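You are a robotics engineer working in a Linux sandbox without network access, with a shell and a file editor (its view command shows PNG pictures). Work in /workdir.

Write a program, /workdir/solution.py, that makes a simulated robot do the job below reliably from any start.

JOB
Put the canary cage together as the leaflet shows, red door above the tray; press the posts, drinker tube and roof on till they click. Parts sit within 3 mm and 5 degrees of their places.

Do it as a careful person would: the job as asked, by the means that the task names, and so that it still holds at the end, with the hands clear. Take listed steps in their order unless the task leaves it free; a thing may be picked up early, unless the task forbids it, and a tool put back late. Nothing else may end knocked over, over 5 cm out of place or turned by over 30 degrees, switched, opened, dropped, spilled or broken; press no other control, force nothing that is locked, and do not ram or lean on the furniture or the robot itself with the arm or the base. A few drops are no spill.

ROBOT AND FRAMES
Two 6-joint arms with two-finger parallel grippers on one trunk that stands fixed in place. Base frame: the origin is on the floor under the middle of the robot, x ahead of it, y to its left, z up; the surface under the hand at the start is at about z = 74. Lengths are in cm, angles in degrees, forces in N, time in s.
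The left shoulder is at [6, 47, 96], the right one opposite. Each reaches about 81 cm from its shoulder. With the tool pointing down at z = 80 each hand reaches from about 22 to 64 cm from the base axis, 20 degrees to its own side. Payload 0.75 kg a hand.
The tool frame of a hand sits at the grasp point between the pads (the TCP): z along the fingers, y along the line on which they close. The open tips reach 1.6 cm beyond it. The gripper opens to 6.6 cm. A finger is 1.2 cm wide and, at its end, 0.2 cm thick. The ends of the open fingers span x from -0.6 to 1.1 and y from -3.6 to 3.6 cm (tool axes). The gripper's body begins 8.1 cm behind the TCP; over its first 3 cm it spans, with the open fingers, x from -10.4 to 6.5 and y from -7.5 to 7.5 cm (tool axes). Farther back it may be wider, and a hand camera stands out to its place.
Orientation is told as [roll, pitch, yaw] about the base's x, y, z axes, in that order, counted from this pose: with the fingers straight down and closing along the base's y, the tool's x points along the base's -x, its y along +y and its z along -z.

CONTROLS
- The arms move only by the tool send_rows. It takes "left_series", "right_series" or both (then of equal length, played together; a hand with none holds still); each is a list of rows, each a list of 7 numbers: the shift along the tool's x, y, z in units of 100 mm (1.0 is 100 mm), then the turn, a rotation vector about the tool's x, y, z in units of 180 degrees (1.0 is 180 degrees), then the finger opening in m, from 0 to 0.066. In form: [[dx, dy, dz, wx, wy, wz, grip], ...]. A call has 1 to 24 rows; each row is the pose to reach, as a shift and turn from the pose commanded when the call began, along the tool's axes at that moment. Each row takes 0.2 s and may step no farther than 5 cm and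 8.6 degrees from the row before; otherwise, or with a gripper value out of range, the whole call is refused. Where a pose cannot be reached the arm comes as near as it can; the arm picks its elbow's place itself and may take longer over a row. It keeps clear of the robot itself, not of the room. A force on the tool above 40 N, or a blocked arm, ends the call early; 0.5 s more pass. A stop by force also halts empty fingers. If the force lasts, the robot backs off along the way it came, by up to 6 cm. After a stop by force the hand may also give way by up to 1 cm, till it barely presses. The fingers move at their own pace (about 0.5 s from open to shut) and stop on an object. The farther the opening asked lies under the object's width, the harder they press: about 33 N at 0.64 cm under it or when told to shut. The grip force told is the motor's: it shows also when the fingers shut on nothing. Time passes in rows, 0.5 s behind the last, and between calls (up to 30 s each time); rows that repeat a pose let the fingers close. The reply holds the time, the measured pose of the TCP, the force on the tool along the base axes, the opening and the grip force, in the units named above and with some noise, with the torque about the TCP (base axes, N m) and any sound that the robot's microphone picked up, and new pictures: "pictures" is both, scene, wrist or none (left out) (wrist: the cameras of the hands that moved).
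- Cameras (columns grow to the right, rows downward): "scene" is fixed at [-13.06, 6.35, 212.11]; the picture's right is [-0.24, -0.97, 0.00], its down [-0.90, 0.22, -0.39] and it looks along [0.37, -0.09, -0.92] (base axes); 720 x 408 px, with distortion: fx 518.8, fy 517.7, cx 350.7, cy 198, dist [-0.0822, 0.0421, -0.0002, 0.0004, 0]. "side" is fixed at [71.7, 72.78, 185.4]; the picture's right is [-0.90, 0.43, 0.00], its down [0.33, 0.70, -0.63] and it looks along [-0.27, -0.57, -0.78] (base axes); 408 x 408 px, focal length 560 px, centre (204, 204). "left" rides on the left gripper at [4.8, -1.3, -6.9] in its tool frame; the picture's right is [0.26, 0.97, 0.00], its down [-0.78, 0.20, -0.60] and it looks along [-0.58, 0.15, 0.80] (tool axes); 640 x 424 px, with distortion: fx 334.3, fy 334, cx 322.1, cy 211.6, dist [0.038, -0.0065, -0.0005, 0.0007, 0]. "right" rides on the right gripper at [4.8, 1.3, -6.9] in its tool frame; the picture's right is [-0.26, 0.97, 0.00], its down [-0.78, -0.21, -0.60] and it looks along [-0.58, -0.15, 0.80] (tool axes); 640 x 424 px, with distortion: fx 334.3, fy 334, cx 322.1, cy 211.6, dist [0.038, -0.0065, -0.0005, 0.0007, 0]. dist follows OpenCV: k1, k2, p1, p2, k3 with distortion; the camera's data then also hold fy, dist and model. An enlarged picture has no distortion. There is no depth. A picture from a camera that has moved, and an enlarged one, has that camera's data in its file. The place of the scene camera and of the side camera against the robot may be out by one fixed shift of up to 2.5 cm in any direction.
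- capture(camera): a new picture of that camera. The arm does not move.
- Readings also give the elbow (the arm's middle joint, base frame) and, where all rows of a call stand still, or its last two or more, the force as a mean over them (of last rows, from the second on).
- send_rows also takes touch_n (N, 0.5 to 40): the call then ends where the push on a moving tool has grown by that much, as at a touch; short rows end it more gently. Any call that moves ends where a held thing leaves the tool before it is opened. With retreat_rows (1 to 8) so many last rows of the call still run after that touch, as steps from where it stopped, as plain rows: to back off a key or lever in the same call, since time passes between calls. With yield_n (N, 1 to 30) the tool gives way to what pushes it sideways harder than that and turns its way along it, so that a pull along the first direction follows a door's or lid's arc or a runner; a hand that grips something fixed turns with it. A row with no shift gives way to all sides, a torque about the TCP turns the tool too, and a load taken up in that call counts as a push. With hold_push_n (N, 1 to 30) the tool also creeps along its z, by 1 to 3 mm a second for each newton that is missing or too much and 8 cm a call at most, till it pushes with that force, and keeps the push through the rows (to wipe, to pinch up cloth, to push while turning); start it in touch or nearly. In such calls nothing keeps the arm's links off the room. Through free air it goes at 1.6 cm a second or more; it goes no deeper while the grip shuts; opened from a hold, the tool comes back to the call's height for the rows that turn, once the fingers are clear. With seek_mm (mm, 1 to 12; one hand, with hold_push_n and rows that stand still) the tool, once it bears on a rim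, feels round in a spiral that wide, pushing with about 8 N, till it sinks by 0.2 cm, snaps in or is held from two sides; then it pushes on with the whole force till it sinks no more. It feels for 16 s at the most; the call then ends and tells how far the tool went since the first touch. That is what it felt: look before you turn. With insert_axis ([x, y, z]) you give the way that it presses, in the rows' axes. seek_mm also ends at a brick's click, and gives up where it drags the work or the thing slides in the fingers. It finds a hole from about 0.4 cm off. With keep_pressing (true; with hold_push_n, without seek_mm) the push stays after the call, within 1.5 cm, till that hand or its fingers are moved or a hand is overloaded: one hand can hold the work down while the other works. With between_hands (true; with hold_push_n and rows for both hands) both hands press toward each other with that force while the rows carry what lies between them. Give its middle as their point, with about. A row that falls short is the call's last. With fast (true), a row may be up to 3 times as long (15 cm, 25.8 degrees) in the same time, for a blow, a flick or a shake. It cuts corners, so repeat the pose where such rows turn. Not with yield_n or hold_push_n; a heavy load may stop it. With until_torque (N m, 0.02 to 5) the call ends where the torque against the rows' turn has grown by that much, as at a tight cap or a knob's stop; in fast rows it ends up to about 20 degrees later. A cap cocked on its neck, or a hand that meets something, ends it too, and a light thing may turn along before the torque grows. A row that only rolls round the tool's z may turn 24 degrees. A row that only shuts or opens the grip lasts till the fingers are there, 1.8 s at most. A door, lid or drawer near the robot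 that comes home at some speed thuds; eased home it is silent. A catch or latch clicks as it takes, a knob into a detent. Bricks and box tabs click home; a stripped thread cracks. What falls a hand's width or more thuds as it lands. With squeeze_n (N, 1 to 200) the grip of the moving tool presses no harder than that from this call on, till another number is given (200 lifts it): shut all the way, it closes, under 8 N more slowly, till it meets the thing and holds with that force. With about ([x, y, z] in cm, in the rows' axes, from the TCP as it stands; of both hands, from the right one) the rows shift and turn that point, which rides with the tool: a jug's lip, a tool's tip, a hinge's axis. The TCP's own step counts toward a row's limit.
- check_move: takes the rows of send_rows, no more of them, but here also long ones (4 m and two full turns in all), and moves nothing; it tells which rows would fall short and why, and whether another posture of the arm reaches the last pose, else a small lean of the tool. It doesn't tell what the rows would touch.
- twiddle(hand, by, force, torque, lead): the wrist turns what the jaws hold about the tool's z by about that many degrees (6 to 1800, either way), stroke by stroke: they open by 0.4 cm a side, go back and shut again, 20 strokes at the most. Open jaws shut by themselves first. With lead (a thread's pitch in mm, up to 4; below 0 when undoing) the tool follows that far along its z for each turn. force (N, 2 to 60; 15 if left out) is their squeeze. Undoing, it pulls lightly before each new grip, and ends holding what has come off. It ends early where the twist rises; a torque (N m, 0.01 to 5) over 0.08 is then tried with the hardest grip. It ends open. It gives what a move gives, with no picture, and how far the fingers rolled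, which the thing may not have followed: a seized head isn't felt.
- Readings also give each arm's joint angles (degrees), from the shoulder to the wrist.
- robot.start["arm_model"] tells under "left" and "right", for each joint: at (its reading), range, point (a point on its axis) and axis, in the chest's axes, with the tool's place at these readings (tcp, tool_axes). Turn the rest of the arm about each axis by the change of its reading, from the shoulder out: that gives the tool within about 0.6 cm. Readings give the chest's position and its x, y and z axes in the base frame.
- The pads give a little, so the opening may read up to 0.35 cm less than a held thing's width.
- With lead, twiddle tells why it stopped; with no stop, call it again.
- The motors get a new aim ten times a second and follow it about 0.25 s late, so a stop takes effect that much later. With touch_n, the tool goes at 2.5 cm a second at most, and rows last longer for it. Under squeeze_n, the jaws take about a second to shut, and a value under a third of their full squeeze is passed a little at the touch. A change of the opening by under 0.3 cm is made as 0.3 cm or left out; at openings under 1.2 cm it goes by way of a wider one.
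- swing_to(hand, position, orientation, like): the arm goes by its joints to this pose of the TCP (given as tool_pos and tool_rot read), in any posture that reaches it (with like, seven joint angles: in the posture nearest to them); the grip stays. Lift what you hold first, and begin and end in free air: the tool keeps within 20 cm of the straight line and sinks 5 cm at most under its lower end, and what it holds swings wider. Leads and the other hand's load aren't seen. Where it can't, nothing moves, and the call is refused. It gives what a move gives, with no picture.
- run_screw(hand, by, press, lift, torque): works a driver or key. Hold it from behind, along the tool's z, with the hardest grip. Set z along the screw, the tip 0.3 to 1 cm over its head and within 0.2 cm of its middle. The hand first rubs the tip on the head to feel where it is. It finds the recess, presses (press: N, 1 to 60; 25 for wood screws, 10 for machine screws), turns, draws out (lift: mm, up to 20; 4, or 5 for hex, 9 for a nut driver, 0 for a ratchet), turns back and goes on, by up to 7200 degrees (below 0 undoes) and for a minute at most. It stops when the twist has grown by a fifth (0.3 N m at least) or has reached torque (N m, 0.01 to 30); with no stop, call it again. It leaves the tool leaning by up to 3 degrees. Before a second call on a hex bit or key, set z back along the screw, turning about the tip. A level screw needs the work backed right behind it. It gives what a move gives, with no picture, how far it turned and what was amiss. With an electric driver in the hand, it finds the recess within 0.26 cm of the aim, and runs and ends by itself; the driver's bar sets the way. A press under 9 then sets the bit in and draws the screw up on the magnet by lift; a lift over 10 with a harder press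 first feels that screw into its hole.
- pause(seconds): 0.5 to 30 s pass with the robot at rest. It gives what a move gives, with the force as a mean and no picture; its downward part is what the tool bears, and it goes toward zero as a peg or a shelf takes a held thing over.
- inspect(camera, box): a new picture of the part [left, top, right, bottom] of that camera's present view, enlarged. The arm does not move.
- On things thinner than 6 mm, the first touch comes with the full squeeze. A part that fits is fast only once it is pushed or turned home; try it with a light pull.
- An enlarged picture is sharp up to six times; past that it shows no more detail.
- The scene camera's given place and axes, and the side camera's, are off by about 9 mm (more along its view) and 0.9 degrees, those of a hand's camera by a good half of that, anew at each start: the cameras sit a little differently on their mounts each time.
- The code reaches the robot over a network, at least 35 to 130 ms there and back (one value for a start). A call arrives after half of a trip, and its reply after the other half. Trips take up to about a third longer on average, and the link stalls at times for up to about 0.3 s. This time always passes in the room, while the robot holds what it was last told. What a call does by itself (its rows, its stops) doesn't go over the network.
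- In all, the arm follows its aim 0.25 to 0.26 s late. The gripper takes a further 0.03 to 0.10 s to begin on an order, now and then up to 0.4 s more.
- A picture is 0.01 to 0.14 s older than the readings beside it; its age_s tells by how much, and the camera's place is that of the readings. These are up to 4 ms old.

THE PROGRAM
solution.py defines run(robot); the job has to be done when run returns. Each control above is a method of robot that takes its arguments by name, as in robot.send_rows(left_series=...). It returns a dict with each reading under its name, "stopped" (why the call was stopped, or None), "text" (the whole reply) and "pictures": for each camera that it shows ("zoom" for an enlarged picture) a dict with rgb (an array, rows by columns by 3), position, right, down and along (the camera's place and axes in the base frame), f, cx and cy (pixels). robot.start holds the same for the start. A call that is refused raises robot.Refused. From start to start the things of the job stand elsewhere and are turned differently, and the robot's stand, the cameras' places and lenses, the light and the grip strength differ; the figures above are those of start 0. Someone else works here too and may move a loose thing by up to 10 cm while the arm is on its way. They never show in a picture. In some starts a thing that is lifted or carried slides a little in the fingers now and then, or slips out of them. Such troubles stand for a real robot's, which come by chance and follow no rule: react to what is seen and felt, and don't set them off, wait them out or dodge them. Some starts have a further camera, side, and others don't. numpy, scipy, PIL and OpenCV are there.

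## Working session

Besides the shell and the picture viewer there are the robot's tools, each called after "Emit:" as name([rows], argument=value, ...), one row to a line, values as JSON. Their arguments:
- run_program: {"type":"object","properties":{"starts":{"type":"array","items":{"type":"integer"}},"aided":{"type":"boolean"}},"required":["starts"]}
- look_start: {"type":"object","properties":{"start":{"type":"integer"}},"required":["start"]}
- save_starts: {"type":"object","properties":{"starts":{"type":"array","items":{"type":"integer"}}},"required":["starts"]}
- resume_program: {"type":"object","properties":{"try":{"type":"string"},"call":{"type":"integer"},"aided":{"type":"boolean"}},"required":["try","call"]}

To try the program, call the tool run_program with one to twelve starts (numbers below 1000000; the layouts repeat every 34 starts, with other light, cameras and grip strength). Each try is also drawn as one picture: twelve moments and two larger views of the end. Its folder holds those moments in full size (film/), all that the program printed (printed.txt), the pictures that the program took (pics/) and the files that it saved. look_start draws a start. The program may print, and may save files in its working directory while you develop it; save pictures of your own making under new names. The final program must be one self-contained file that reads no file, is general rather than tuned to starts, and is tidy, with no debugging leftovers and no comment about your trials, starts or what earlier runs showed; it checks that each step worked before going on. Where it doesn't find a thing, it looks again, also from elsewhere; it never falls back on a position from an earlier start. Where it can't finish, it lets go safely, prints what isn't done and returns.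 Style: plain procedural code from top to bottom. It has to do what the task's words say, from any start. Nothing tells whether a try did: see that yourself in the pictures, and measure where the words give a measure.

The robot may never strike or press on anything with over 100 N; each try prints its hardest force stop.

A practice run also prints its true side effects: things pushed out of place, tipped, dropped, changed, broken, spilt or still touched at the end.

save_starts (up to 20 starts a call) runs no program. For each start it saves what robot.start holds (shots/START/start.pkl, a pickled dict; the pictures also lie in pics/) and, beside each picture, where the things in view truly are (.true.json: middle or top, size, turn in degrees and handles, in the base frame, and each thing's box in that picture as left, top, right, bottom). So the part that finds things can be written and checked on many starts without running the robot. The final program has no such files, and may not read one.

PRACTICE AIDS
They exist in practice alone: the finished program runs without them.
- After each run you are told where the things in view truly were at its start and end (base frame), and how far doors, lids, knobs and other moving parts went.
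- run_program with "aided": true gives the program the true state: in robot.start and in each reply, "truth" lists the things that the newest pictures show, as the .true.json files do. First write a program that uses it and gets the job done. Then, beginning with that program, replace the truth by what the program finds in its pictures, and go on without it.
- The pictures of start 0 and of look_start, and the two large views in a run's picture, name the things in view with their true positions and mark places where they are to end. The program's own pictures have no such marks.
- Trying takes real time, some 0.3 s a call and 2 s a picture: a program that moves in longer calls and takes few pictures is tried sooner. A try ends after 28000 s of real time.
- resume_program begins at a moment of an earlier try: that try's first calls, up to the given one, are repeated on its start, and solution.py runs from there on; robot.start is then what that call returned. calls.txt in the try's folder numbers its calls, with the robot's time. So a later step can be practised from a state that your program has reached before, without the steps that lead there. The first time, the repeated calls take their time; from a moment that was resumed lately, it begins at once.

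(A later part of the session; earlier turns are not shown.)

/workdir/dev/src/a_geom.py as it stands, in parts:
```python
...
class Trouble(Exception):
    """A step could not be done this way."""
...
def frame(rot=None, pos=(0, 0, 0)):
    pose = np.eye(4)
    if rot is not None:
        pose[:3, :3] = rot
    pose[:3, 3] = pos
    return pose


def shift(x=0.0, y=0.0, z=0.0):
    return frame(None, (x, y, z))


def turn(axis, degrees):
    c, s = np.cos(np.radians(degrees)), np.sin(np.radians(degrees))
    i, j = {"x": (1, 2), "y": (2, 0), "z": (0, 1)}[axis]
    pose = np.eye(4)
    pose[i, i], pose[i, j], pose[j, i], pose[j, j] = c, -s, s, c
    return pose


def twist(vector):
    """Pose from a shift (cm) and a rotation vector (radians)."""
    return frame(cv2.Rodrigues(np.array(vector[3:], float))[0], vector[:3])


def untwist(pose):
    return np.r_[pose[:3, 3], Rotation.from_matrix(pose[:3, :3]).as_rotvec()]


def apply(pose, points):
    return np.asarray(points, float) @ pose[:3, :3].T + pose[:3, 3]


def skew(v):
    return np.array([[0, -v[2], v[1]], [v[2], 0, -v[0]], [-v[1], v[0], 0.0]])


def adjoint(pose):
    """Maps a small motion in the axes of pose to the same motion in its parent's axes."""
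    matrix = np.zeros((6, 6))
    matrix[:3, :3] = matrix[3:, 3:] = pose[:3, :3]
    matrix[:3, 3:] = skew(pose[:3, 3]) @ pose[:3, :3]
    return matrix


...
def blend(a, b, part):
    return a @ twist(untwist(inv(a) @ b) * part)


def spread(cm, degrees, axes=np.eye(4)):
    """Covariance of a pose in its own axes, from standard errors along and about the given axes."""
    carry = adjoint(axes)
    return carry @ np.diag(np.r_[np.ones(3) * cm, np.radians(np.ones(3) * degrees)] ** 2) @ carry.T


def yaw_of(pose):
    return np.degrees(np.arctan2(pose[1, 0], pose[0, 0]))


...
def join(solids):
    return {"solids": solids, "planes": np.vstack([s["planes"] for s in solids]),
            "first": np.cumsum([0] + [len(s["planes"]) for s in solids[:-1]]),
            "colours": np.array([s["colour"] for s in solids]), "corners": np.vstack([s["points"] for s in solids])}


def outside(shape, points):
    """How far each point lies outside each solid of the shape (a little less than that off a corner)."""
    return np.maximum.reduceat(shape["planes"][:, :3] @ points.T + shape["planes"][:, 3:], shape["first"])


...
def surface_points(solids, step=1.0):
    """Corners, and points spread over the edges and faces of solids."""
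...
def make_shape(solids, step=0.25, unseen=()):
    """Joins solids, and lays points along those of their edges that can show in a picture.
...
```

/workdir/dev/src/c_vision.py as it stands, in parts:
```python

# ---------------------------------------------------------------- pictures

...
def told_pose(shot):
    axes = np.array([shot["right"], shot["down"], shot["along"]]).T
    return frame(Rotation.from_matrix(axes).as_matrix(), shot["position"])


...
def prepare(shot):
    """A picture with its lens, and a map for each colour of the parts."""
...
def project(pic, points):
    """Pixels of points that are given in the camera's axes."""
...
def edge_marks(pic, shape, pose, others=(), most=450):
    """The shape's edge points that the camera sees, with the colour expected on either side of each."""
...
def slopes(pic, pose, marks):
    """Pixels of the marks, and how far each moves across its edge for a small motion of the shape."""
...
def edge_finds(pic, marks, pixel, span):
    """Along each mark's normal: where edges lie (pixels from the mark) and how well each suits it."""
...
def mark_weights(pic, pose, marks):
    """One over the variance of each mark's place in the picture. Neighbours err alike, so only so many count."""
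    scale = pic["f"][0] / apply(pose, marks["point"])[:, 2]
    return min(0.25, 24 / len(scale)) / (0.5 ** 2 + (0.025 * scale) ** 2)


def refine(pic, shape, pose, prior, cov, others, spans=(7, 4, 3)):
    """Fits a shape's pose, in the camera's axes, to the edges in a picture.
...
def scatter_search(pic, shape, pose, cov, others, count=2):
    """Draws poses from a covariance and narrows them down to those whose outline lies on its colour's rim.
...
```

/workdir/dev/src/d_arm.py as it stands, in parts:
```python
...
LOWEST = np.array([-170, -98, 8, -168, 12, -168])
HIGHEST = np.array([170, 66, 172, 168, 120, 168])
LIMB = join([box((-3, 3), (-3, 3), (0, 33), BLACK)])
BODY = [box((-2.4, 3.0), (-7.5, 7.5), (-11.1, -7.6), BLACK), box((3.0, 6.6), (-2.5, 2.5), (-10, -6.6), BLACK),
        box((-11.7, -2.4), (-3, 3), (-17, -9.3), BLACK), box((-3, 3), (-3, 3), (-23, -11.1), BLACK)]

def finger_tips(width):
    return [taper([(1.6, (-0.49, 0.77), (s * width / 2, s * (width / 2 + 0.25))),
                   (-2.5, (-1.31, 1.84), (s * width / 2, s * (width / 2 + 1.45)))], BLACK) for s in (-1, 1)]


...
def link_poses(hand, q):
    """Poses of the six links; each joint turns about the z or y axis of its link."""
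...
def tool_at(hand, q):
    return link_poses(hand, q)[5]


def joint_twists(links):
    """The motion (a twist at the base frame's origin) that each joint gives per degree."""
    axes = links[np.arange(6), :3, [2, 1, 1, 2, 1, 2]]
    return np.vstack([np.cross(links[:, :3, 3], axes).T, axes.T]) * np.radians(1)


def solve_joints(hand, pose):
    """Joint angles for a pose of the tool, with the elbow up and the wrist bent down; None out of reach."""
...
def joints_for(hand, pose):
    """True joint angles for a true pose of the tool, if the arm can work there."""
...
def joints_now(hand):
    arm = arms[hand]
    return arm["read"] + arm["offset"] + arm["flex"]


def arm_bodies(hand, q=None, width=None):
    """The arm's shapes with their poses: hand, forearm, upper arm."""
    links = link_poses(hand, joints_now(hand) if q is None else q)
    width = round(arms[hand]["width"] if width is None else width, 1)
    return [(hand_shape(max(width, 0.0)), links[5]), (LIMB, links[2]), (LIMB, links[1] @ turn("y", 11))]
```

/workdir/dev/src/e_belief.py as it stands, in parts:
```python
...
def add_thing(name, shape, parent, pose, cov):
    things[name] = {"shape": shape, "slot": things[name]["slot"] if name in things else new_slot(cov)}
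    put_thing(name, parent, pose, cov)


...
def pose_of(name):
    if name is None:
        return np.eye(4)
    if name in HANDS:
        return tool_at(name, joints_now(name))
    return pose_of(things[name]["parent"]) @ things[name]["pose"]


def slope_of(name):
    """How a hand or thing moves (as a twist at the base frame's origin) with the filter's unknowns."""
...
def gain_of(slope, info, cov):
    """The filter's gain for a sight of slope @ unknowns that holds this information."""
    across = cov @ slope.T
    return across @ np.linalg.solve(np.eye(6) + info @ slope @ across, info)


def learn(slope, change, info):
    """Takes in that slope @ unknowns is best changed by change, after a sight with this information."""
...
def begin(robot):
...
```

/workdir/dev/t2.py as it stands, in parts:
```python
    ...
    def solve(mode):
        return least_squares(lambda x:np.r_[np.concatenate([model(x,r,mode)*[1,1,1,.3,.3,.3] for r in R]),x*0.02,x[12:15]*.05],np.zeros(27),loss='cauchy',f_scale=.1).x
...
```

```bash
cd /workdir/dev/src; cat > f_motion.py <<'E'


# ---------------------------------------------------------------- moving an arm

SAG = np.array([0, 0.026, 0.022, 0.055, 0.03, 0])
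STICK = np.array([0.28, 0.1, 0.35, 0.15, 0.15, 0.22])


def lags(hand, read):
    """How far past their angles the joints are aimed to bear the arm's weight, and their dead bands (degrees)."""
    links = link_poses(hand, read)
    twists = np.degrees(joint_twists(links))
    lever = -(twists[:3] - skew(apply(links[5], (0, 0, -10))) @ twists[3:])[2]
    band = STICK + arms[hand]["stick"] + np.abs(lever) * [0, 0.012, 0, 0, 0, 0]
    return arms[hand]["trim"] - SAG * lever, np.maximum(band, 0.05)


def send(hand, poses, **options):
    """Sends the tool's aim through these poses. False if the arm was stopped or fell short."""
    arm, poses = arms[hand], list(poses)
    while poses:
        back, rows, last = inv(arm["aim"]), [], np.zeros(6)
        while poses and len(rows) < 24:
            row = untwist(back @ poses[0])
            over = max(norm(row[:3] - last[:3]) / 4.9, np.degrees(norm(row[3:] - last[3:])) / 8.4)
            if rows and (norm(row[3:]) > 2.6 or over > 1 and norm(row[3:]) > 1):
                break
            if over > 1:
                poses.insert(0, blend(arm["aim"], poses[0], 0.5))
                continue
            arm["aim"], last = poses.pop(0), row
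            rows.append([*(row[:3] / 10).tolist(), *(row[3:] / np.pi).tolist(), arm["grip"] / 100])
        reply = note(state.robot.send_rows(**{hand + "_series": rows}, **options))
        if reply["stopped"] or "out of reach" in reply["text"]:
            log(hand, "stopped:", reply["text"].split("\n")[-2:])
            arm.update(aim=tool_at(hand, arm["read"]), adrift=True)
            return False
    return True


def take_aim(hand):
    """In free air, gives the arm an aim that is known, at about the place where it stands."""
    arm = arms[hand]
    aim = tool_at(hand, arm["read"] + lags(hand, arm["read"])[0])
    angles = Rotation.from_matrix((aim @ DOWN)[:3, :3]).as_euler("xyz", degrees=True)
    try:
        note(state.robot.swing_to(hand=hand, position=aim[:3, 3].tolist(), orientation=angles.tolist()))
        arm.update(aim=aim, adrift=False)
    except state.robot.Refused:
        arm.update(aim=tool_at(hand, arm["read"]) if arm["aim"] is None else arm["aim"], adrift=True)


def follow(hand, path, free=True, press=None, hold=0, **options):
    """Takes the joints through true angles, one set for each row, aiming past their sag and friction.

    Moves in free air teach the sag and the friction. With press, the aim also gives way for that force (N)."""
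    arm = arms[hand]
    reads = [arm["read"]] + [q - arm["offset"] - arm["flex"] for q in path]
    way, aims = np.zeros(6), []
    for k in range(1, len(reads)):
        way = np.clip((reads[min(k + 1, len(path))] - reads[max(k - 2, 0)]) / 0.06, -1, 1)
        sag, band = lags(hand, reads[k])
        aims.append(reads[k] + sag + way * band + (0 if press is None else press * k / len(path)))
    done = send(hand, [tool_at(hand, q) for q in aims + aims[-1:] * hold], **options)
    if done and free:
        sag, band = lags(hand, arm["read"])
        rest = aims[-1] - arm["read"] - sag
        slid = (arm["read"] - reads[0]) * way > 0.1
        miss = np.clip(rest - np.where(slid, way * band, np.clip(rest, -band, band)), -0.8, 0.8)
        arm["trim"] = np.clip(arm["trim"] + 0.45 * miss, -1.2, 1.2)
        arm["stick"] = np.clip(arm["stick"] + 0.1 * miss * way * slid, -0.15, 0.4)
    return done


def line_to(hand, goal, pace=1.5, start=None):
    """True joint angles along a straight line of the tool, pace cm apart. None if a part is out of reach."""
    start = pose_of(hand) if start is None else start
    length, angle = gap(start, goal)
    count = int(max(length / pace, angle / (2.5 * pace))) + 1
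    path = [solve_joints(hand, blend(start, goal, k / count)) for k in range(count + 1)]
    if any(q is None for q in path) or np.abs(np.diff(path, axis=0)).max() > 25:
        return None
    return path[1:]


def slide(hand, goal, pace=1.5, **options):
    path = line_to(hand, goal, pace)
    if path is None:
        raise Trouble(f"the {hand} arm can't follow the line")
    return follow(hand, path, **options)


def miss_at(hand, goal, points):
    """How far points of the tool (in its axes) lie from where they are with the tool at goal."""
    return apply(pose_of(hand), points) - apply(goal, points)


def settle(hand, goal, tolerance=0.1, points=((0, 0, 0),), weights=(1, 1, 1), tries=5):
    """Corrects the tool in free air till it reads close to goal."""
    for _ in range(tries):
        if norm(miss_at(hand, goal, points) * weights, axis=1).max() < tolerance:
            return True
        slide(hand, goal, 1.0)
    return False


def set_grip(hand, width, rows=3, **options):
    arms[hand]["grip"] = float(np.clip(width, 0, 6.6))
    send(hand, [arms[hand]["aim"]] * rows, **options)


# ---------------------------------------------------------------- keeping clear

def holder_of(name):
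    while name in things:
        name = things[name]["parent"]
    return name


def room_for(hand, without=(), alone=False):
    """Points on everything that is in an arm's way."""
    clouds = [apply(pose_of(name), thing["shape"]["cloud"]) for name, thing in things.items()
              if thing["shape"] and name not in without and holder_of(name) != hand]
    clouds.append(np.linspace((state.edge, -70, state.deck), (state.edge, 70, state.deck), 100))
    if not alone:
        for shape, pose in arm_bodies(OTHER[hand]):
            clouds.append(apply(pose, shape.setdefault("cloud", None) if "cloud" in shape else limb_cloud()))
    points = np.vstack(clouds)
    return {"points": points, "tree": cKDTree(points)}


def floor_gap(points):
    """How far points stay over the table, and over the robot's own deck."""
    over_deck = np.maximum(points[:, 0] - state.edge, points[:, 2] - state.deck)
    return min(points[:, 2].min() - TABLE, over_deck.min())


def clearance(hand, q, room, width=None, load=None, fingers=True):
    """The least gap (cm, up to 4) between the arm at true angles q, or its load of points, and the room."""
    least, bodies = 4.0, arm_bodies(hand, q, width)
    for shape, pose in bodies:
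        local = apply(inv(pose), room["points"])
        near = local[((local > shape["corners"].min(0) - 4) & (local < shape["corners"].max(0) + 4)).all(1)]
        first = 0 if fingers or shape is LIMB else 2
        if len(near):
            least = min(least, outside(shape, near)[first:].min())
        least = min(least, floor_gap(apply(pose, shape["corners"][8 * first:])))
    if load is not None:
        points = apply(bodies[0][1], load)
        least = min(least, floor_gap(points), room["tree"].query(points, distance_upper_bound=5)[0].min() - 0.4)
    return least


def load_of(hand):
    name = arms[hand]["holds"]
    return None if name is None else apply(things[name]["pose"], things[name]["shape"]["cloud"])


def sweep(hand, a, b):
    """How far (cm) the hand's farthest parts travel between two sets of joint angles, and how far it turns."""
    poses = [tool_at(hand, a + (b - a) * part) for part in np.linspace(0, 1, 7)]
    steps = np.array([gap(p, q) for p, q in zip(poses, poses[1:])]).max(0) * 6
    return steps[0], steps[1]


def leg_is_clear(hand, a, b, room, load, ends):
    """Whether the arm keeps its distance from a to b; near the path's two ends it may be as close as it is there."""
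    length, angle = sweep(hand, a, b)
    count = int((length + 0.25 * angle) / 2.5) + 2
    for k in sorted(range(count + 1), key=lambda k: abs(k - count / 2)):
        q = a + (b - a) * k / count
        need = min([2.5] + [room_there + 0.12 * np.abs(q - end).max() for end, room_there in ends]) - 0.3
        if clearance(hand, q, room, load=load) < need:
            return False
    return True


def raised(q, lift):
    return np.clip(q + lift * np.array([0, -1, 0.25, 0, 0.75, 0]), LOWEST, HIGHEST)


def find_path(hand, goal, room):
    start, load = joints_now(hand), load_of(hand)
    ends = [(q, clearance(hand, q, room, load=load)) for q in (start, goal)]
    if ends[1][1] < 0.2:
        return None
    if leg_is_clear(hand, start, goal, room, load, ends):
        return [goal]
    stops = []
    for end in (start, goal):
        options = [raised(end, lift) for lift in (0, 8, 16, 28, 42, 60)]
        options += [np.clip(end + state.random.normal(size=6) * [15, 12, 15, 20, 20, 20] - [0, 15, 0, 0, 0, 0],
                            LOWEST, HIGHEST) for _ in range(6)]
        stops.append([(k, q) for k, q in enumerate(options) if leg_is_clear(hand, end, q, room, load, ends)])
    for (i, a), (j, b) in sorted(itertools.product(*stops), key=lambda pair: pair[0][0] + pair[1][0]):
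        if (i or j) and leg_is_clear(hand, a, b, room, load, ends):
            return [q for q, lifted in ((a, i), (b, j)) if lifted] + [goal]
    return None


def run_path(hand, path):
    if arms[hand].get("adrift", True):
        take_aim(hand)
    rows, a = [], joints_now(hand)
    for b in path:
        length, angle = sweep(hand, a, b)
        count = int(max(length / 4.4, angle / 7.6)) + 1
        speeds = np.ones(count) if count < 3 else np.r_[0.5, np.ones(count - 1), 0.5]
        rows += [a + (b - a) * part for part in np.cumsum(speeds) / speeds.sum()]
        a = b
    if not follow(hand, rows):
        raise Trouble(f"the {hand} arm was stopped on its way")


def rest_angles(hand):
    return np.array([-25 if hand == "left" else 25, -55, 125, 0, 95, 0.0])


def park(hand):
    goal = rest_angles(hand)
    if np.abs(joints_now(hand) - goal).max() > 8:
        path = find_path(hand, goal, room_for(hand))
        run_path(hand, path or [raised(joints_now(hand), 25), goal])


def travel(hand, goal):
    """Takes the arm to true joint angles by a clear way; the other arm makes room if it has to."""
    path = find_path(hand, goal, room_for(hand))
    if path is None and arms[OTHER[hand]]["holds"] is None:
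        park(OTHER[hand])
        path = find_path(hand, goal, room_for(hand))
    if path is None:
        raise Trouble(f"no clear way for the {hand} arm")
    run_path(hand, path)


def feel_deck():
    """Finds the top and the front edge of the robot's own deck, from the moves that the robot would refuse."""
    def is_free(x, z):
        poses = (shift(x, -20, z + 12) @ DOWN, shift(x, -20, z) @ DOWN)
        rows = [[*(untwist(inv(arms["right"]["aim"]) @ p) / np.repeat([10, np.pi], 3)).tolist(), 0.0] for p in poses]
        return "every row" in state.robot.check_move(right_series=rows)["text"]

    def halve(test, bad, good):
        for _ in range(6):
            bad, good = (bad, (bad + good) / 2) if test((bad + good) / 2) else ((bad + good) / 2, good)
        return good

    state.deck = halve(lambda z: is_free(8, z), 76, 92) - 2.0
    state.edge = halve(lambda x: is_free(x, state.deck - 1), 8, 26) - 1.7
E
python3 - <<'E'
s=open('f_motion.py').read()
s=s.replace('''        for shape, pose in arm_bodies(OTHER[hand]):
            clouds.append(apply(pose, shape.setdefault("cloud", None) if "cloud" in shape else limb_cloud()))
''','''        clouds += [apply(pose, shape["cloud"]) for shape, pose in arm_bodies(OTHER[hand])]
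''')
open('f_motion.py','w').write(s)
s=open('d_arm.py').read()
s=s.replace('LIMB = join([box((-3, 3), (-3, 3), (0, 33), BLACK)])\n','LIMB = join([box((-3, 3), (-3, 3), (0, 33), BLACK)])\nLIMB["cloud"] = surface_points(LIMB["solids"], 2.0)\n')
open('d_arm.py','w').write(s)
E
cat > g_look.py <<'E'


# ---------------------------------------------------------------- looking

def bodies_from(eye, without=(), stances=None):
    """Everything that can hide something, with its pose in the axes of a camera at eye."""
    bodies = [(thing["shape"], pose_of(name)) for name, thing in things.items() if thing["shape"] and name not in without]
    for hand in HANDS:
        bodies += arm_bodies(hand, (stances or {}).get(hand))
    back = inv(eye)
    return [(shape, back @ pose) for shape, pose in bodies]


def zoom_box(camera, eye, focus, radius):
    """The part of a camera's view that shows a ball round focus, and about the lens of its enlarged picture."""
    lens, spot = state.lens[camera], apply(inv(eye), focus)
    middle = project(lens, spot)
    if spot[2] < 3 or (middle < 0).any() or (middle > lens["size"]).any():
        return None, None
    zoom = np.clip(lens["size"][1] * spot[2] / (2 * radius * lens["f"][1]), 1, 6)
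    half = lens["size"] / zoom / 2
    corner = np.clip(middle, half, lens["size"] - half) - half
    return np.r_[corner, corner + 2 * half], {**lens, "f": lens["f"] * zoom, "c": (lens["c"] - corner) * zoom}


def take_picture(camera, focus=None, radius=None):
    part = None if focus is None else zoom_box(camera, pose_of(camera + " camera"), focus, radius)[0]
    if part is None or part[2] - part[0] > 0.9 * state.lens[camera]["size"][0]:
        reply = note(state.robot.capture(camera=camera))
    else:
        reply = note(state.robot.inspect(camera=camera, box=np.round(part).astype(int).tolist()))
    return {**prepare(next(iter(reply["pictures"].values()))), "camera": camera + " camera"}


def best_fit(pic, shape, told, cov, others):
    """The best of several fits near a told pose: (pose, information, share of the edges found)."""
    _, slope = slopes(pic, told, {"point": shape["corners"], "normal": np.full((len(shape["corners"]), 2), 0.7)})
    reach = np.sqrt(np.median(np.sum(slope @ cov * slope, 1)))
    fits = [refine(pic, shape, told, told, cov, others, (int(np.clip(2.5 * reach, 6, 16)), 6, 4))]
    if reach > 2.5:
        for _, start in scatter_search(pic, shape, told, cov, others):
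            if gap(start, fits[0][0])[0] > 0.03:
                fits.append(refine(pic, shape, start, told, cov, others))
    offs = [untwist(inv(told) @ fit[0]) for fit in fits]
    return fits[np.argmax([fit[2] - 0.004 * off @ inv(cov) @ off for fit, off in zip(fits, offs)])]


def sight(pic, name, least=0.5, shape=None):
    """Fits a thing in a picture, and learns from that if enough of its edges were found."""
    eye, pose = pose_of(pic["camera"]), pose_of(name)
    slope = adjoint(inv(pose)) @ (slope_of(name) - slope_of(pic["camera"]))
    cov = slope @ state.cov @ slope.T + spread(0.002, 0.005)
    told, others = inv(eye) @ pose, [] if shape else bodies_from(eye, [name])
    found, info, share = best_fit(pic, shape or things[name]["shape"], told, cov, others)
    change = untwist(inv(told) @ found)
    log(f"  sight {pic['camera']} {name}: share {share:.2f} d2 {change @ inv(cov) @ change:.1f}", change * [1, 1, 1, 57, 57, 57])
    show(pic, name, shape or things[name]["shape"], found, others, share)
    if share < least:
        return False
    learn(slope, change, info)
    return True


def doubt(name, against, focus, weights, cov):
    """Standard error (cm) of where a thing lies against another, near focus."""
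    slope = slope_of(name) - slope_of(against)
    rows = np.vstack([np.reshape(weights, (3, 1)) * (slope[:3] - skew(point) @ slope[3:]) for point in np.atleast_2d(focus)])
    return np.sqrt(np.sum(rows @ cov * rows, 1).reshape(-1, 3).sum(1).max())


def cov_after(camera, names, focus, radius, q=None):
    """The filter's covariance as it would be after a look by a camera, whose arm may stand at other angles."""
    cov, kept = state.cov.copy(), None
    if q is not None:
        arm = arms[camera]
        kept, arm["read"] = arm["read"], q - arm["offset"] - arm["flex"]
        cov[arm["flex slot"]], cov[:, arm["flex slot"]] = 0, 0
        cov[arm["flex slot"], arm["flex slot"]] = np.diag(FLEX ** 2)
    eye = pose_of(camera + " camera")
    lens = zoom_box(camera, eye, focus, radius)[1]
    for name in names if lens else ():
        pose = pose_of(name)
        marks = edge_marks(lens, things[name]["shape"], inv(eye) @ pose, bodies_from(eye, [name]), most=90)
        if len(marks["own"]) >= 20:
            flow = slopes(lens, inv(eye) @ pose, marks)[1]
            clear = np.where(marks["same"].all(1), 0.3, 0.8) * min(1.0, len(flow) / 60)
            slope = adjoint(inv(pose)) @ (slope_of(name) - slope_of(camera + " camera"))
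            info = (flow.T * mark_weights(lens, inv(eye) @ pose, marks) * clear) @ flow
            cov -= gain_of(slope, info, cov) @ (slope @ cov)
    if kept is not None:
        arms[camera]["read"] = kept
    return cov


def effort(a, b):
    """About how many seconds an arm takes between two sets of joint angles."""
    return np.abs(a - b) @ [0.03, 0.025, 0.02, 0.012, 0.015, 0.012]


def viewpoints(hand, focus, radius, room, heights=(12, 28, 45, 62, 82), count=26):
    """Joint angles from which the hand's camera sees a ball round focus over its fingers, from different sides."""
    mount = things[hand + " camera"]["pose"]
    ray = mount[:3, :3] @ [0, -0.26, 0.966]
    aside = np.cross(ray, [0, 1, 0]) / norm(np.cross(ray, [0, 1, 0]))
    back = inv(frame(np.c_[aside, np.cross(ray, aside), ray], mount[:3, 3]))
    now, found = joints_now(hand), []
    for height in heights:
        for bearing in np.arange(0, 360, 22.5 if height < 70 else 90):
            line = shift(*focus) @ turn("z", bearing) @ turn("y", 90 + height)
            options = [(joints_for(hand, line @ shift(z=-max(15, 2.6 * radius) - far) @ turn("z", roll) @ back), far)
                       for far in (2, 8, 16) for roll in (0, 90, 180, 270)]
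            options = sorted([(effort(now, q) + 0.15 * far, k, q) for k, (q, far) in enumerate(options) if q is not None])
            clear = next(((cost, q) for cost, _, q in options[:6] if clearance(hand, q, room, load=load_of(hand)) > 3), None)
            found += [clear] if clear else []
    found.sort(key=lambda option: option[0])
    return [found[int(k)] for k in np.linspace(0, len(found) - 1, min(count, len(found)))]


def measure(names, against, focus, radius, tolerance, movers=(), weights=(1, 1, 1), most=4, spots=None):
    """Looks at things near focus till the first is known well enough against a hand or another thing.

    Each look is the one that tells most for its time; the hands named as movers may go to look. Gives the names of
    the things that were seen."""
    spots = focus if spots is None else spots
    used, seen = [], set()
    for _ in range(most):
        now = doubt(names[0], against, spots, weights, state.cov)
        if now < tolerance and seen >= set(names):
            break
        options = [(0, camera, None) for camera in ("scene", *HANDS)]
        for hand in movers:
            options += [(1 + cost, hand, q) for cost, q in viewpoints(hand, focus, radius, room_for(hand))]
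        rated = []
        for cost, camera, q in options:
            place = (pose_of(camera + " camera") if q is None else tool_at(camera, q) @ things[camera + " camera"]["pose"])[:3, 3]
            if all(camera != before or norm(place - there) > 8 for before, there in used):
                after = doubt(names[0], against, spots, weights, cov_after(camera, names, focus, radius, q))
                gain = np.log(now / max(after, 0.9 * min(tolerance, now) * 0.9))
                rated.append((gain / (4 + cost), gain, len(rated), camera, q, place))
        for _, gain, _, camera, q, place in sorted(rated, reverse=True)[:4]:
            path = [] if q is None else find_path(camera, q, room_for(camera))
            if path is not None:
                break
        else:
            break
        if gain < 0.03:
            break
        if path:
            run_path(camera, path)
        used.append((camera, place))
        pic = take_picture(camera, focus, radius)
        seen |= {name for name in names[::-1] if sight(pic, name)}
    log("measure", names, "doubt %.3f" % doubt(names[0], against, spots, weights, state.cov), "seen", seen, len(used))
    return seen


def sight_fingers(hand):
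    """Finds the open fingers in the hand's own camera, which tells how the camera sits on the hand."""
    add_thing("fingers", None, hand, np.eye(4), spread(0.01, 0.1))
    return sight(take_picture(hand), "fingers", 0.4, make_shape(finger_tips(arms[hand]["width"]), 0.1))
E
cd ..; cat > dv.py <<'E'
"""dev helpers on top of the source parts"""
import sys,glob,pickle,json,time,os
sys.path.insert(0,'/workdir/dev')
import numpy as np
DEV=dict(n=0,truth=None,show=True,shots=[])
def log(*a): print(('%6.1f'%DEV.get('t',0)),*a)
def show(pic,name,shape,pose,others,share):
    if not DEV['show']: return
    DEV['n']+=1;os.makedirs('ov',exist_ok=True)
    im=overlay(pic,[(shape,pose)],others);cv2.putText(im,'%s %.2f t%.0f'%(name,share,DEV.get('t',0)),(3,im.shape[0]-6),0,.5,(0,0,255),1)
    cv2.imwrite('ov/%03d.jpg'%DEV['n'],im)
for _f in sorted(glob.glob('/workdir/dev/src/[a-z]_*.py')):
    exec(compile(open(_f).read(),_f,'exec'),globals())
np.set_printoptions(precision=2,suppress=True,linewidth=170)
_note=note
def note(reply):
    DEV['t']=reply.get('t',DEV.get('t',0))
    if reply.get('truth'): DEV['truth']=reply['truth']
    DEV['reply']=reply
    return _note(reply)
def overlay(pic,bodies,others=(),sc=1.0,crop=None,gain=1):
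    im=np.clip(pic['rgb'][:,:,::-1]*gain,0,255).astype('u1').copy()
    if sc!=1: im=cv2.resize(im,None,fx=sc,fy=sc,interpolation=cv2.INTER_CUBIC)
    for k,(shape,pose) in enumerate(bodies):
        m=edge_marks(pic,shape,pose,list(others)+[b for j,b in enumerate(bodies) if j!=k],most=1500)
        if not len(m['own']): continue
        px=(project(pic,apply(pose,m['point']))+.5)*sc
        for (u,v),s,c in zip(px,m['same'],m['own']):
            cv2.circle(im,(int(u),int(v)),0 if sc<1.5 else 1,(255,0,255) if s.all() else (0,255,255) if c not in(YELLOW,WHITE,WOOD) else (255,0,0),-1)
    if crop is not None: im=im[int(crop[1]*sc):int(crop[3]*sc),int(crop[0]*sc):int(crop[2]*sc)]
    return im
def sheet(ims,cols,name='/workdir/dev/o.png',labels=None):
    H=max(i.shape[0] for i in ims);W=max(i.shape[1] for i in ims)
    ims=[cv2.copyMakeBorder(i,0,H-i.shape[0],0,W-i.shape[1],0) for i in ims]
    for k,i in enumerate(ims): cv2.putText(i,str(labels[k] if labels else k),(3,14),0,0.5,(0,0,255),1)
    while len(ims)%cols: ims.append(np.zeros_like(ims[0]))
    cv2.imwrite(name,np.vstack([np.hstack(ims[r:r+cols]) for r in range(0,len(ims),cols)]))
def truth_pose(t,z=None):
    return shift(t['centre'][0],t['centre'][1],t['foot_top_z'][0] if z is None else z)@turn('z',t['yaw'])
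def record(camera,focus,radius,tag):
    "a picture kept with the camera's believed pose"
    pic=take_picture(camera,focus,radius);shot=next(iter(DEV['reply']['pictures'].values()))
    DEV['shots'].append(dict(tag=tag,shot=shot,eye=pose_of(camera+' camera'),truth=DEV['truth'],tools={h:pose_of(h) for h in HANDS},widths={h:arms[h]['width'] for h in HANDS}))
    return pic
def fit_dims(build,dims,free,views,pose,spans=(6,4,3,3),cov=None,sig=0.3,eye=(0.06,0.15)):
    """views: [pic, pose of the thing's parent in the camera, extra dims]; fits dims and one pose, and a small error for each view"""
    dims=dict(dims);d0=dict(dims);prior=pose.copy();cov=spread(.5,3) if cov is None else cov;n=len(free)
    loc=[np.eye(4) for v in views]
    for span in spans:
        cache={}
        def get(extra):
            k=tuple(sorted(extra.items()))
            if k not in cache:
                sh=build({**dims,**extra});D=[]
                for f in free:
                    a=build({**dims,**extra,f:dims[f]+0.002})
                    key=lambda s:np.c_[s['point'],s['na']*3,s['nb']*3]
                    key2=lambda s:np.c_[s['point'],s['nb']*3,s['na']*3]
                    tr=cKDTree(np.vstack([key(a),key2(a)]));dd,ii=tr.query(key(sh));ii%=len(a['point'])
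                    d=(a['point'][ii]-sh['point']);d-=sh['along']*np.sum(d*sh['along'],1)[:,None];d[norm(d,axis=1)>0.02]=0
                    D.append(d/0.002)
                cache[k]=sh,D
            return cache[k]
        N=n+6+6*len(views);rows=[];shares=[]
        for i,(pic,par,ex) in enumerate(views):
            sh,D=get(ex);P=par@pose@loc[i]
            m=edge_marks(pic,sh,P,ex.get('others',()) if 0 else pic.get('others',()),most=1000)
            if len(m['own'])<10: shares.append(0);continue
            px,J=slopes(pic,P,m);where,suit=edge_finds(pic,m,px,span)
            A=np.zeros((len(J),N));A[:,n:n+6]=J;A[:,n+6+6*i:n+12+6*i]=J
            for k,d in enumerate(D): A[:,k]=np.sum(J[:,:3]*d[m['index']],1)
            rows.append((A,where,suit,mark_weights(pic,P,m)*8));shares.append((suit*np.exp(-.5*(where/1.5)**2)).max(1).mean())
        A,where,suit,w=(np.concatenate(r) for r in zip(*rows))
        from scipy.linalg import block_diag
        W=block_diag(np.eye(n)/sig**2,inv(cov),*[inv(spread(*eye))]*len(views))
        off=np.r_[[dims[k]-d0[k] for k in free],untwist(inv(prior)@pose),np.concatenate([untwist(l) for l in loc])];x=np.zeros(N)
        for width in np.geomspace(span/2,max(1,span/4),6):
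            miss=where-(A@x)[:,None];vote=suit*np.exp(-.5*(miss/width)**2);vote/=vote.sum(1,keepdims=True)+.15
            H=(A.T*w*vote.sum(1))@A+W;x+=np.linalg.solve(H,A.T@(w*(vote*miss).sum(1))-W@(off+x))
        for k,s in zip(free,x): dims[k]+=s
        pose=pose@twist(x[n:n+6]);loc=[l@twist(x[n+6+6*i:n+12+6*i]) for i,l in enumerate(loc)]
    print(' '.join(f'{k}={dims[k]:.3f}({s:.3f})' for k,s in zip(free,np.sqrt(np.diag(inv(H))))),'shares',np.round(shares,2))
    return dims,pose,[v[1]@pose@l for v,l in zip(views,loc)]
E
cd ..; cat > solution.py <<'E'
import sys; sys.path.insert(0,'/workdir/dev')
from dv import *
def T(name,k=0): return [t for t in DEV['truth0'] if t['name']==name][k]
def run(robot):
    sys.stdout=open('out.txt','w',buffering=1)
    begin(robot);DEV['truth0']=robot.start['truth']
    state.edge,state.deck=20,83
    for k,t in enumerate(DEV['truth0']):
        sx,sy,sz=t['size']
        if t['name']=='cage base': add_thing('base',BASE,None,truth_pose(t),spread((1,1,.01),(.05,.05,3)))
        else: add_thing(t['name']+str(k),make_shape([box((-sx/2,sx/2),(-sy/2,sy/2),(0,sz),WOOD)]),None,truth_pose(t),spread(.1,1))
    for h in HANDS: take_aim(h)
    feel_deck();log('deck',state.edge,state.deck)
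    for h in HANDS:
        t0=time.time();run_path(h,[raised(joints_now(h),15),rest_angles(h)]);log('parked',time.time()-t0)
    b=lambda:apply(pose_of('base'),(0,0,3))
    sight(take_picture('scene',b(),16),'base')
    for h in HANDS:
        V=viewpoints(h,b(),12,room_for(h),heights=(35,55,75),count=99);log(len(V))
        for k in range(6):
            t0=time.time()
            sc=[np.trace(cov_after(h,['base'],b(),12,q)[arms[h]['offset slot'],arms[h]['offset slot']])*(1+.05*c) for c,q in V]
            c,q=V.pop(int(np.argmin(sc)));t1=time.time();travel(h,q);t2=time.time()
            if k==0: sight_fingers(h)
            sight(take_picture(h,b(),13),'base')
            log(h,q,'off',arms[h]['offset'],np.sqrt(np.diag(state.cov)[arms[h]['offset slot']]),'mount',things[h+' camera']['pose'][:3,3],'doubt %.2f'%doubt('base',h,b(),(1,1,1),state.cov),'%.1f %.1f %.1f'%(t1-t0,t2-t1,time.time()-t2))
        for k in range(5):
            goal=shift(*b())@shift(z=20)@twist(np.r_[state.random.normal(size=3)*2,state.random.normal(size=3)*.1])@turn('x',-20 if h=='left' else 20)@DOWN
            travel(h,joints_for(h,goal));e=[miss_at(h,goal,(0,0,0))]
            for j in range(4): slide(h,goal);e.append(miss_at(h,goal,(0,0,0)))
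            for j in range(3): goal=shift(z=-.7)@goal;slide(h,goal,.4);e.append(miss_at(h,goal,(0,0,0)))
            log(*e)
        log(arms[h]['trim'],arms[h]['stick'])
        park(h)
    log(pose_of('base'),yaw_of(pose_of('base')))
E
```

```text
(no output)
```

Emit:
run_program(starts=[0,7], aided=true)

```text
start 0: the program crashed; ended at 51 s after 47 calls; force stops 0; side effects: none; picture: runs/012_start0/film.png
truly, at the start (base frame, cm): cage base middle [38.9, -5.4, 76.3], turned 86.0 degrees; dirt tray middle [23.8, 27.4, 75.0], turned -90.0 degrees; floor grille middle [21.3, -28.2, 75.1], turned -90.0 degrees; door panel middle [43.3, 25.3, 81.5], turned -91.0 degrees; clip panel middle [46.4, 25.2, 81.5], turned 89.0 degrees; end panel middle [37.8, 32.6, 81.5], turned -91.0 degrees; end panel middle [37.4, 18.2, 81.5], turned -91.0 degrees; perch middle [33.9, -29.2, 75.8], turned 5.0 degrees; perch middle [37.5, -28.9, 75.8], turned 5.0 degrees; cuttlebone middle [48.9, -22.0, 77.5], turned -25.0 degrees; seed feeder middle [40.3, -56.2, 76.0], turned -137.0 degrees; seed feeder middle [31.6, -53.0, 76.0], turned 52.0 degrees; drinker foot middle [25.9, -14.4, 76.1], turned 95.0 degrees; corner post middle [53.7, 4.4, 83.0], turned -82.0 degrees; corner post middle [54.4, -0.6, 83.0], turned -82.0 degrees; corner post middle [55.1, -5.5, 83.0], turned -82.0 degrees
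truly, at the end (base frame, cm): cage base middle [38.9, -5.4, 76.3], turned 86.0 degrees; dirt tray middle [23.8, 27.4, 75.0], turned -90.0 degrees; floor grille middle [21.3, -28.2, 75.1], turned -90.0 degrees; door panel middle [43.3, 25.3, 81.5], turned -91.0 degrees; clip panel middle [46.4, 25.2, 81.5], turned 89.0 degrees; end panel middle [37.8, 32.6, 81.5], turned -91.0 degrees; end panel middle [37.4, 18.2, 81.5], turned -91.0 degrees; perch middle [33.9, -29.2, 75.8], turned 5.0 degrees; perch middle [37.5, -28.9, 75.8], turned 5.0 degrees; cuttlebone middle [48.9, -22.0, 77.5], turned -25.0 degrees; seed feeder middle [40.3, -56.2, 76.0], turned -137.0 degrees; seed feeder middle [31.6, -53.0, 76.0], turned 52.0 degrees; drinker foot middle [25.9, -14.4, 76.1], turned 95.0 degrees; corner post middle [53.7, 4.4, 83.0], turned -82.0 degrees; corner post middle [54.4, -0.6, 83.0], turned -82.0 degrees; corner post middle [55.1, -5.5, 83.0], turned -82.0 degrees
Traceback (most recent call last):
  File "solution.py", line 29, in run
    travel(h,joints_for(h,goal));e=[miss_at(h,goal,(0,0,0))]
    ~~~~~~^^^^^^^^^^^^^^^^^^^^^^
  File "/workdir/dev/src/f_motion.py", line 227, in travel
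    path = find_path(hand, goal, room_for(hand))
  File "/workdir/dev/src/f_motion.py", line 186, in find_path
    if leg_is_clear(hand, start, goal, room, load, ends):
       ~~~~~~~~~~~~^^^^^^^^^^^^^^^^^^^^^^^^^^^^^^^^^^^^^
  File "/workdir/dev/src/f_motion.py", line 167, in leg_is_clear
    length, angle = sweep(hand, a, b)
                    ~~~~~^^^^^^^^^^^^
  File "/workdir/dev/src/f_motion.py", line 160, in sweep
    poses = [tool_at(hand, a + (b - a) * part) for part in np.linspace(0, 1, 7)]
                                ~~^~~
TypeError: unsupported operand type(s) for -: 'NoneType' and 'float'

start 7: the program crashed; ended at 29 s after 30 calls; force stops 0; side effects: none; picture: runs/012_start7/film.png
truly, at the start (base frame, cm): cage base middle [45.7, -2.2, 76.3], turned -96.0 degrees; dirt tray middle [35.5, 33.8, 75.0], turned -91.0 degrees; floor grille middle [34.2, -28.1, 75.1], turned -90.0 degrees; door panel middle [54.1, 28.8, 81.5], turned -93.0 degrees; clip panel middle [57.1, 28.6, 81.5], turned 87.0 degrees; end panel middle [48.7, 36.3, 81.5], turned -93.0 degrees; end panel middle [47.9, 21.9, 81.5], turned -93.0 degrees; perch middle [42.4, -23.7, 75.8], turned 1.0 degrees; perch middle [46.0, -23.7, 75.8], turned 1.0 degrees; cuttlebone middle [51.3, -44.0, 77.5], turned 83.0 degrees; seed feeder middle [40.0, -42.8, 76.0], turned -166.0 degrees; seed feeder middle [40.5, -55.6, 76.0], turned 35.0 degrees; drinker foot middle [31.8, 13.9, 76.1], turned -106.0 degrees; corner post middle [58.9, 10.1, 83.0], turned -82.0 degrees; corner post middle [59.6, 5.2, 83.0], turned -82.0 degrees; corner post middle [60.3, 0.2, 83.0], turned -82.0 degrees
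truly, at the end (base frame, cm): cage base middle [45.7, -2.2, 76.3], turned -96.0 degrees; dirt tray middle [35.5, 33.8, 75.0], turned -91.0 degrees; floor grille middle [34.2, -28.1, 75.1], turned -90.0 degrees; door panel middle [54.1, 28.8, 81.5], turned -93.0 degrees; clip panel middle [57.1, 28.6, 81.5], turned 87.0 degrees; end panel middle [48.7, 36.3, 81.5], turned -93.0 degrees; end panel middle [47.9, 21.9, 81.5], turned -93.0 degrees; perch middle [42.4, -23.7, 75.8], turned 1.0 degrees; perch middle [46.0, -23.7, 75.8], turned 1.0 degrees; cuttlebone middle [51.3, -44.0, 77.5], turned 83.0 degrees; seed feeder middle [40.0, -42.8, 76.0], turned -166.0 degrees; seed feeder middle [40.5, -55.6, 76.0], turned 35.0 degrees; drinker foot middle [31.8, 13.9, 76.1], turned -106.0 degrees; corner post middle [58.9, 10.1, 83.0], turned -82.0 degrees; corner post middle [59.6, 5.2, 83.0], turned -82.0 degrees; corner post middle [60.3, 0.2, 83.0], turned -82.0 degrees
Traceback (most recent call last):
  File "solution.py", line 29, in run
    travel(h,joints_for(h,goal));e=[miss_at(h,goal,(0,0,0))]
    ~~~~~~^^^^^^^^^^^^^^^^^^^^^^
  File "/workdir/dev/src/f_motion.py", line 227, in travel
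    path = find_path(hand, goal, room_for(hand))
  File "/workdir/dev/src/f_motion.py", line 186, in find_path
    if leg_is_clear(hand, start, goal, room, load, ends):
       ~~~~~~~~~~~~^^^^^^^^^^^^^^^^^^^^^^^^^^^^^^^^^^^^^
  File "/workdir/dev/src/f_motion.py", line 167, in leg_is_clear
    length, angle = sweep(hand, a, b)
                    ~~~~~^^^^^^^^^^^^
  File "/workdir/dev/src/f_motion.py", line 160, in sweep
    poses = [tool_at(hand, a + (b - a) * part) for part in np.linspace(0, 1, 7)]
                                ~~^~~
TypeError: unsupported operand type(s) for -: 'NoneType' and 'float'
```

```bash
cd /workdir; cat runs/012_start0/out.txt | cut -c1-230; head -5 runs/012_start7/out.txt
```

```text
   1.7 deck 17.55 83.25
   5.9 parked 3.396569013595581
   8.7 parked 3.96673321723938
   8.7   sight scene camera base: share 0.95 d2 5.0 [ 0.33  0.55  2.68 -0.45  0.09  0.49]
   8.7 18
  13.1   sight left camera fingers: share 0.23 d2 0.9 [ 0.03  0.16 -0.26 -0.02  0.38 -0.32]
  13.1   sight left camera base: share 0.84 d2 1.5 [ 0.26 -0.42 -0.72 -1.28 -0.78 -2.4 ]
  13.1 left [-28.45  37.81  65.05 -34.79  81.03  94.28] off [ 0.33 -0.08  0.09 -1.28 -0.01 -1.49] [0.91 0.59 0.72 0.63 1.   1.12] mount [ 4.68 -1.7  -7.02] doubt 1.13 0.1 4.2 4.2
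  18.3   sight left camera base: share 0.79 d2 0.5 [-0.17 -0.16 -0.04 -0.3  -0.28 -0.04]
  18.3 left [-66.88   0.97 122.52  18.28  23.98 -33.04] off [ 0.16 -0.01 -0.04 -1.45 -0.13 -1.72] [0.64 0.41 0.5  0.2  0.33 0.84] mount [ 4.64 -1.54 -7.01] doubt 0.36 0.1 5.9 2.4
  23.8   sight left camera base: share 0.80 d2 1.7 [-0.13 -0.3   0.11  0.03  0.12 -0.1 ]
  23.8 left [-22.6   25.89  79.62 -58.11  76.47 -74.97] off [ 0.14  0.16 -0.27 -1.37  0.02 -1.64] [0.59 0.26 0.35 0.15 0.17 0.64] mount [ 4.65 -1.35 -7.03] doubt 0.22 0.1 4.8 1.9
  30.1   sight left camera base: share 0.83 d2 1.4 [-0.1  -0.17  0.18 -0.2   0.12  0.01]
  30.1 left [-41.72  -8.82 126.17 -31.65  37.68  50.29] off [ 0.2   0.09 -0.13 -1.36  0.02 -1.63] [0.59 0.22 0.29 0.14 0.15 0.63] mount [ 4.66 -1.37 -7.04] doubt 0.20 0.1 7.1 1.4
  33.7   sight left camera base: share 0.77 d2 0.8 [-0.04 -0.11 -0.02 -0.12  0.07  0.02]
  33.7 left [-31.52  28.47  77.48 -45.84  78.04 -12.12] off [ 0.2   0.08 -0.17 -1.32  0.08 -1.7 ] [0.59 0.21 0.27 0.13 0.13 0.62] mount [ 4.68 -1.37 -7.04] doubt 0.19 0.3 4.1 1.5
  35.6   sight left camera base: share 0.68 d2 0.1 [ 0.02  0.01 -0.02  0.01 -0.02  0.02]
  35.6 left [-38.25  10.94 104.84 -51.2   51.12 -24.08] off [ 0.2   0.08 -0.19 -1.32  0.08 -1.71] [0.58 0.21 0.25 0.13 0.12 0.62] mount [ 4.68 -1.38 -7.03] doubt 0.17 0.1 1.6 1.8
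  43.8 [-0.36 -0.13 -0.18] [-0.03 -0.01 -0.11] [ 0.14 -0.04  0.13] [0.09 0.01 0.01] [-0.02  0.07 -0.11] [ 0.08 -0.02  0.09] [-0.04 -0.1   0.07] [-0.    0.01  0.14]
  51.1 [0.13 0.   0.08] [0.22 0.03 0.1 ] [-0.03 -0.07  0.09] [-0.05  0.06 -0.12] [-0.09  0.1  -0.11] [ 0.07 -0.04  0.06] [ 0.04 -0.02  0.05] [0.01 0.02 0.06]
   1.7 deck 17.55 83.25
   5.7 parked 2.453361988067627
   8.7 parked 4.507780313491821
   8.7   sight scene camera base: share 0.82 d2 1.3 [-1.66 -0.21  0.96  0.02  0.43  0.35]
   8.7 17
```

```bash
cd /workdir; cat > dev/t.py <<'E'
import sys; sys.path.insert(0,'dev')
from dv import *
ims=[cv2.imread(f) for f in ('runs/012_start0/ov/002.jpg','runs/012_start7/ov/002.jpg','runs/012_start0/ov/003.jpg','runs/012_start0/ov/004.jpg')]
ims[0]=np.clip(ims[0]*2.,0,255).astype('u1');ims[1]=np.clip(ims[1]*2.,0,255).astype('u1')
for s,c in((0,'scene'),(0,'side')):
    st=pickle.load(open(f'shots/{s}/start.pkl','rb'));sh=st['pictures'][c];p=prepare(sh);E=inv(told_pose(sh))
    im=np.clip(p['rgb'][:,:,::-1]*1.8,0,255).astype('u1').copy()
    for u,v in project(p,apply(E,np.linspace((17.5,-70,83),(17.5,70,83),80))): cv2.circle(im,(int(u),int(v)),1,(0,0,255),-1)
    ims.append(im[:,:640])
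sheet(ims,3)
E
python3 dev/t.py
```

```text
(no output)
```

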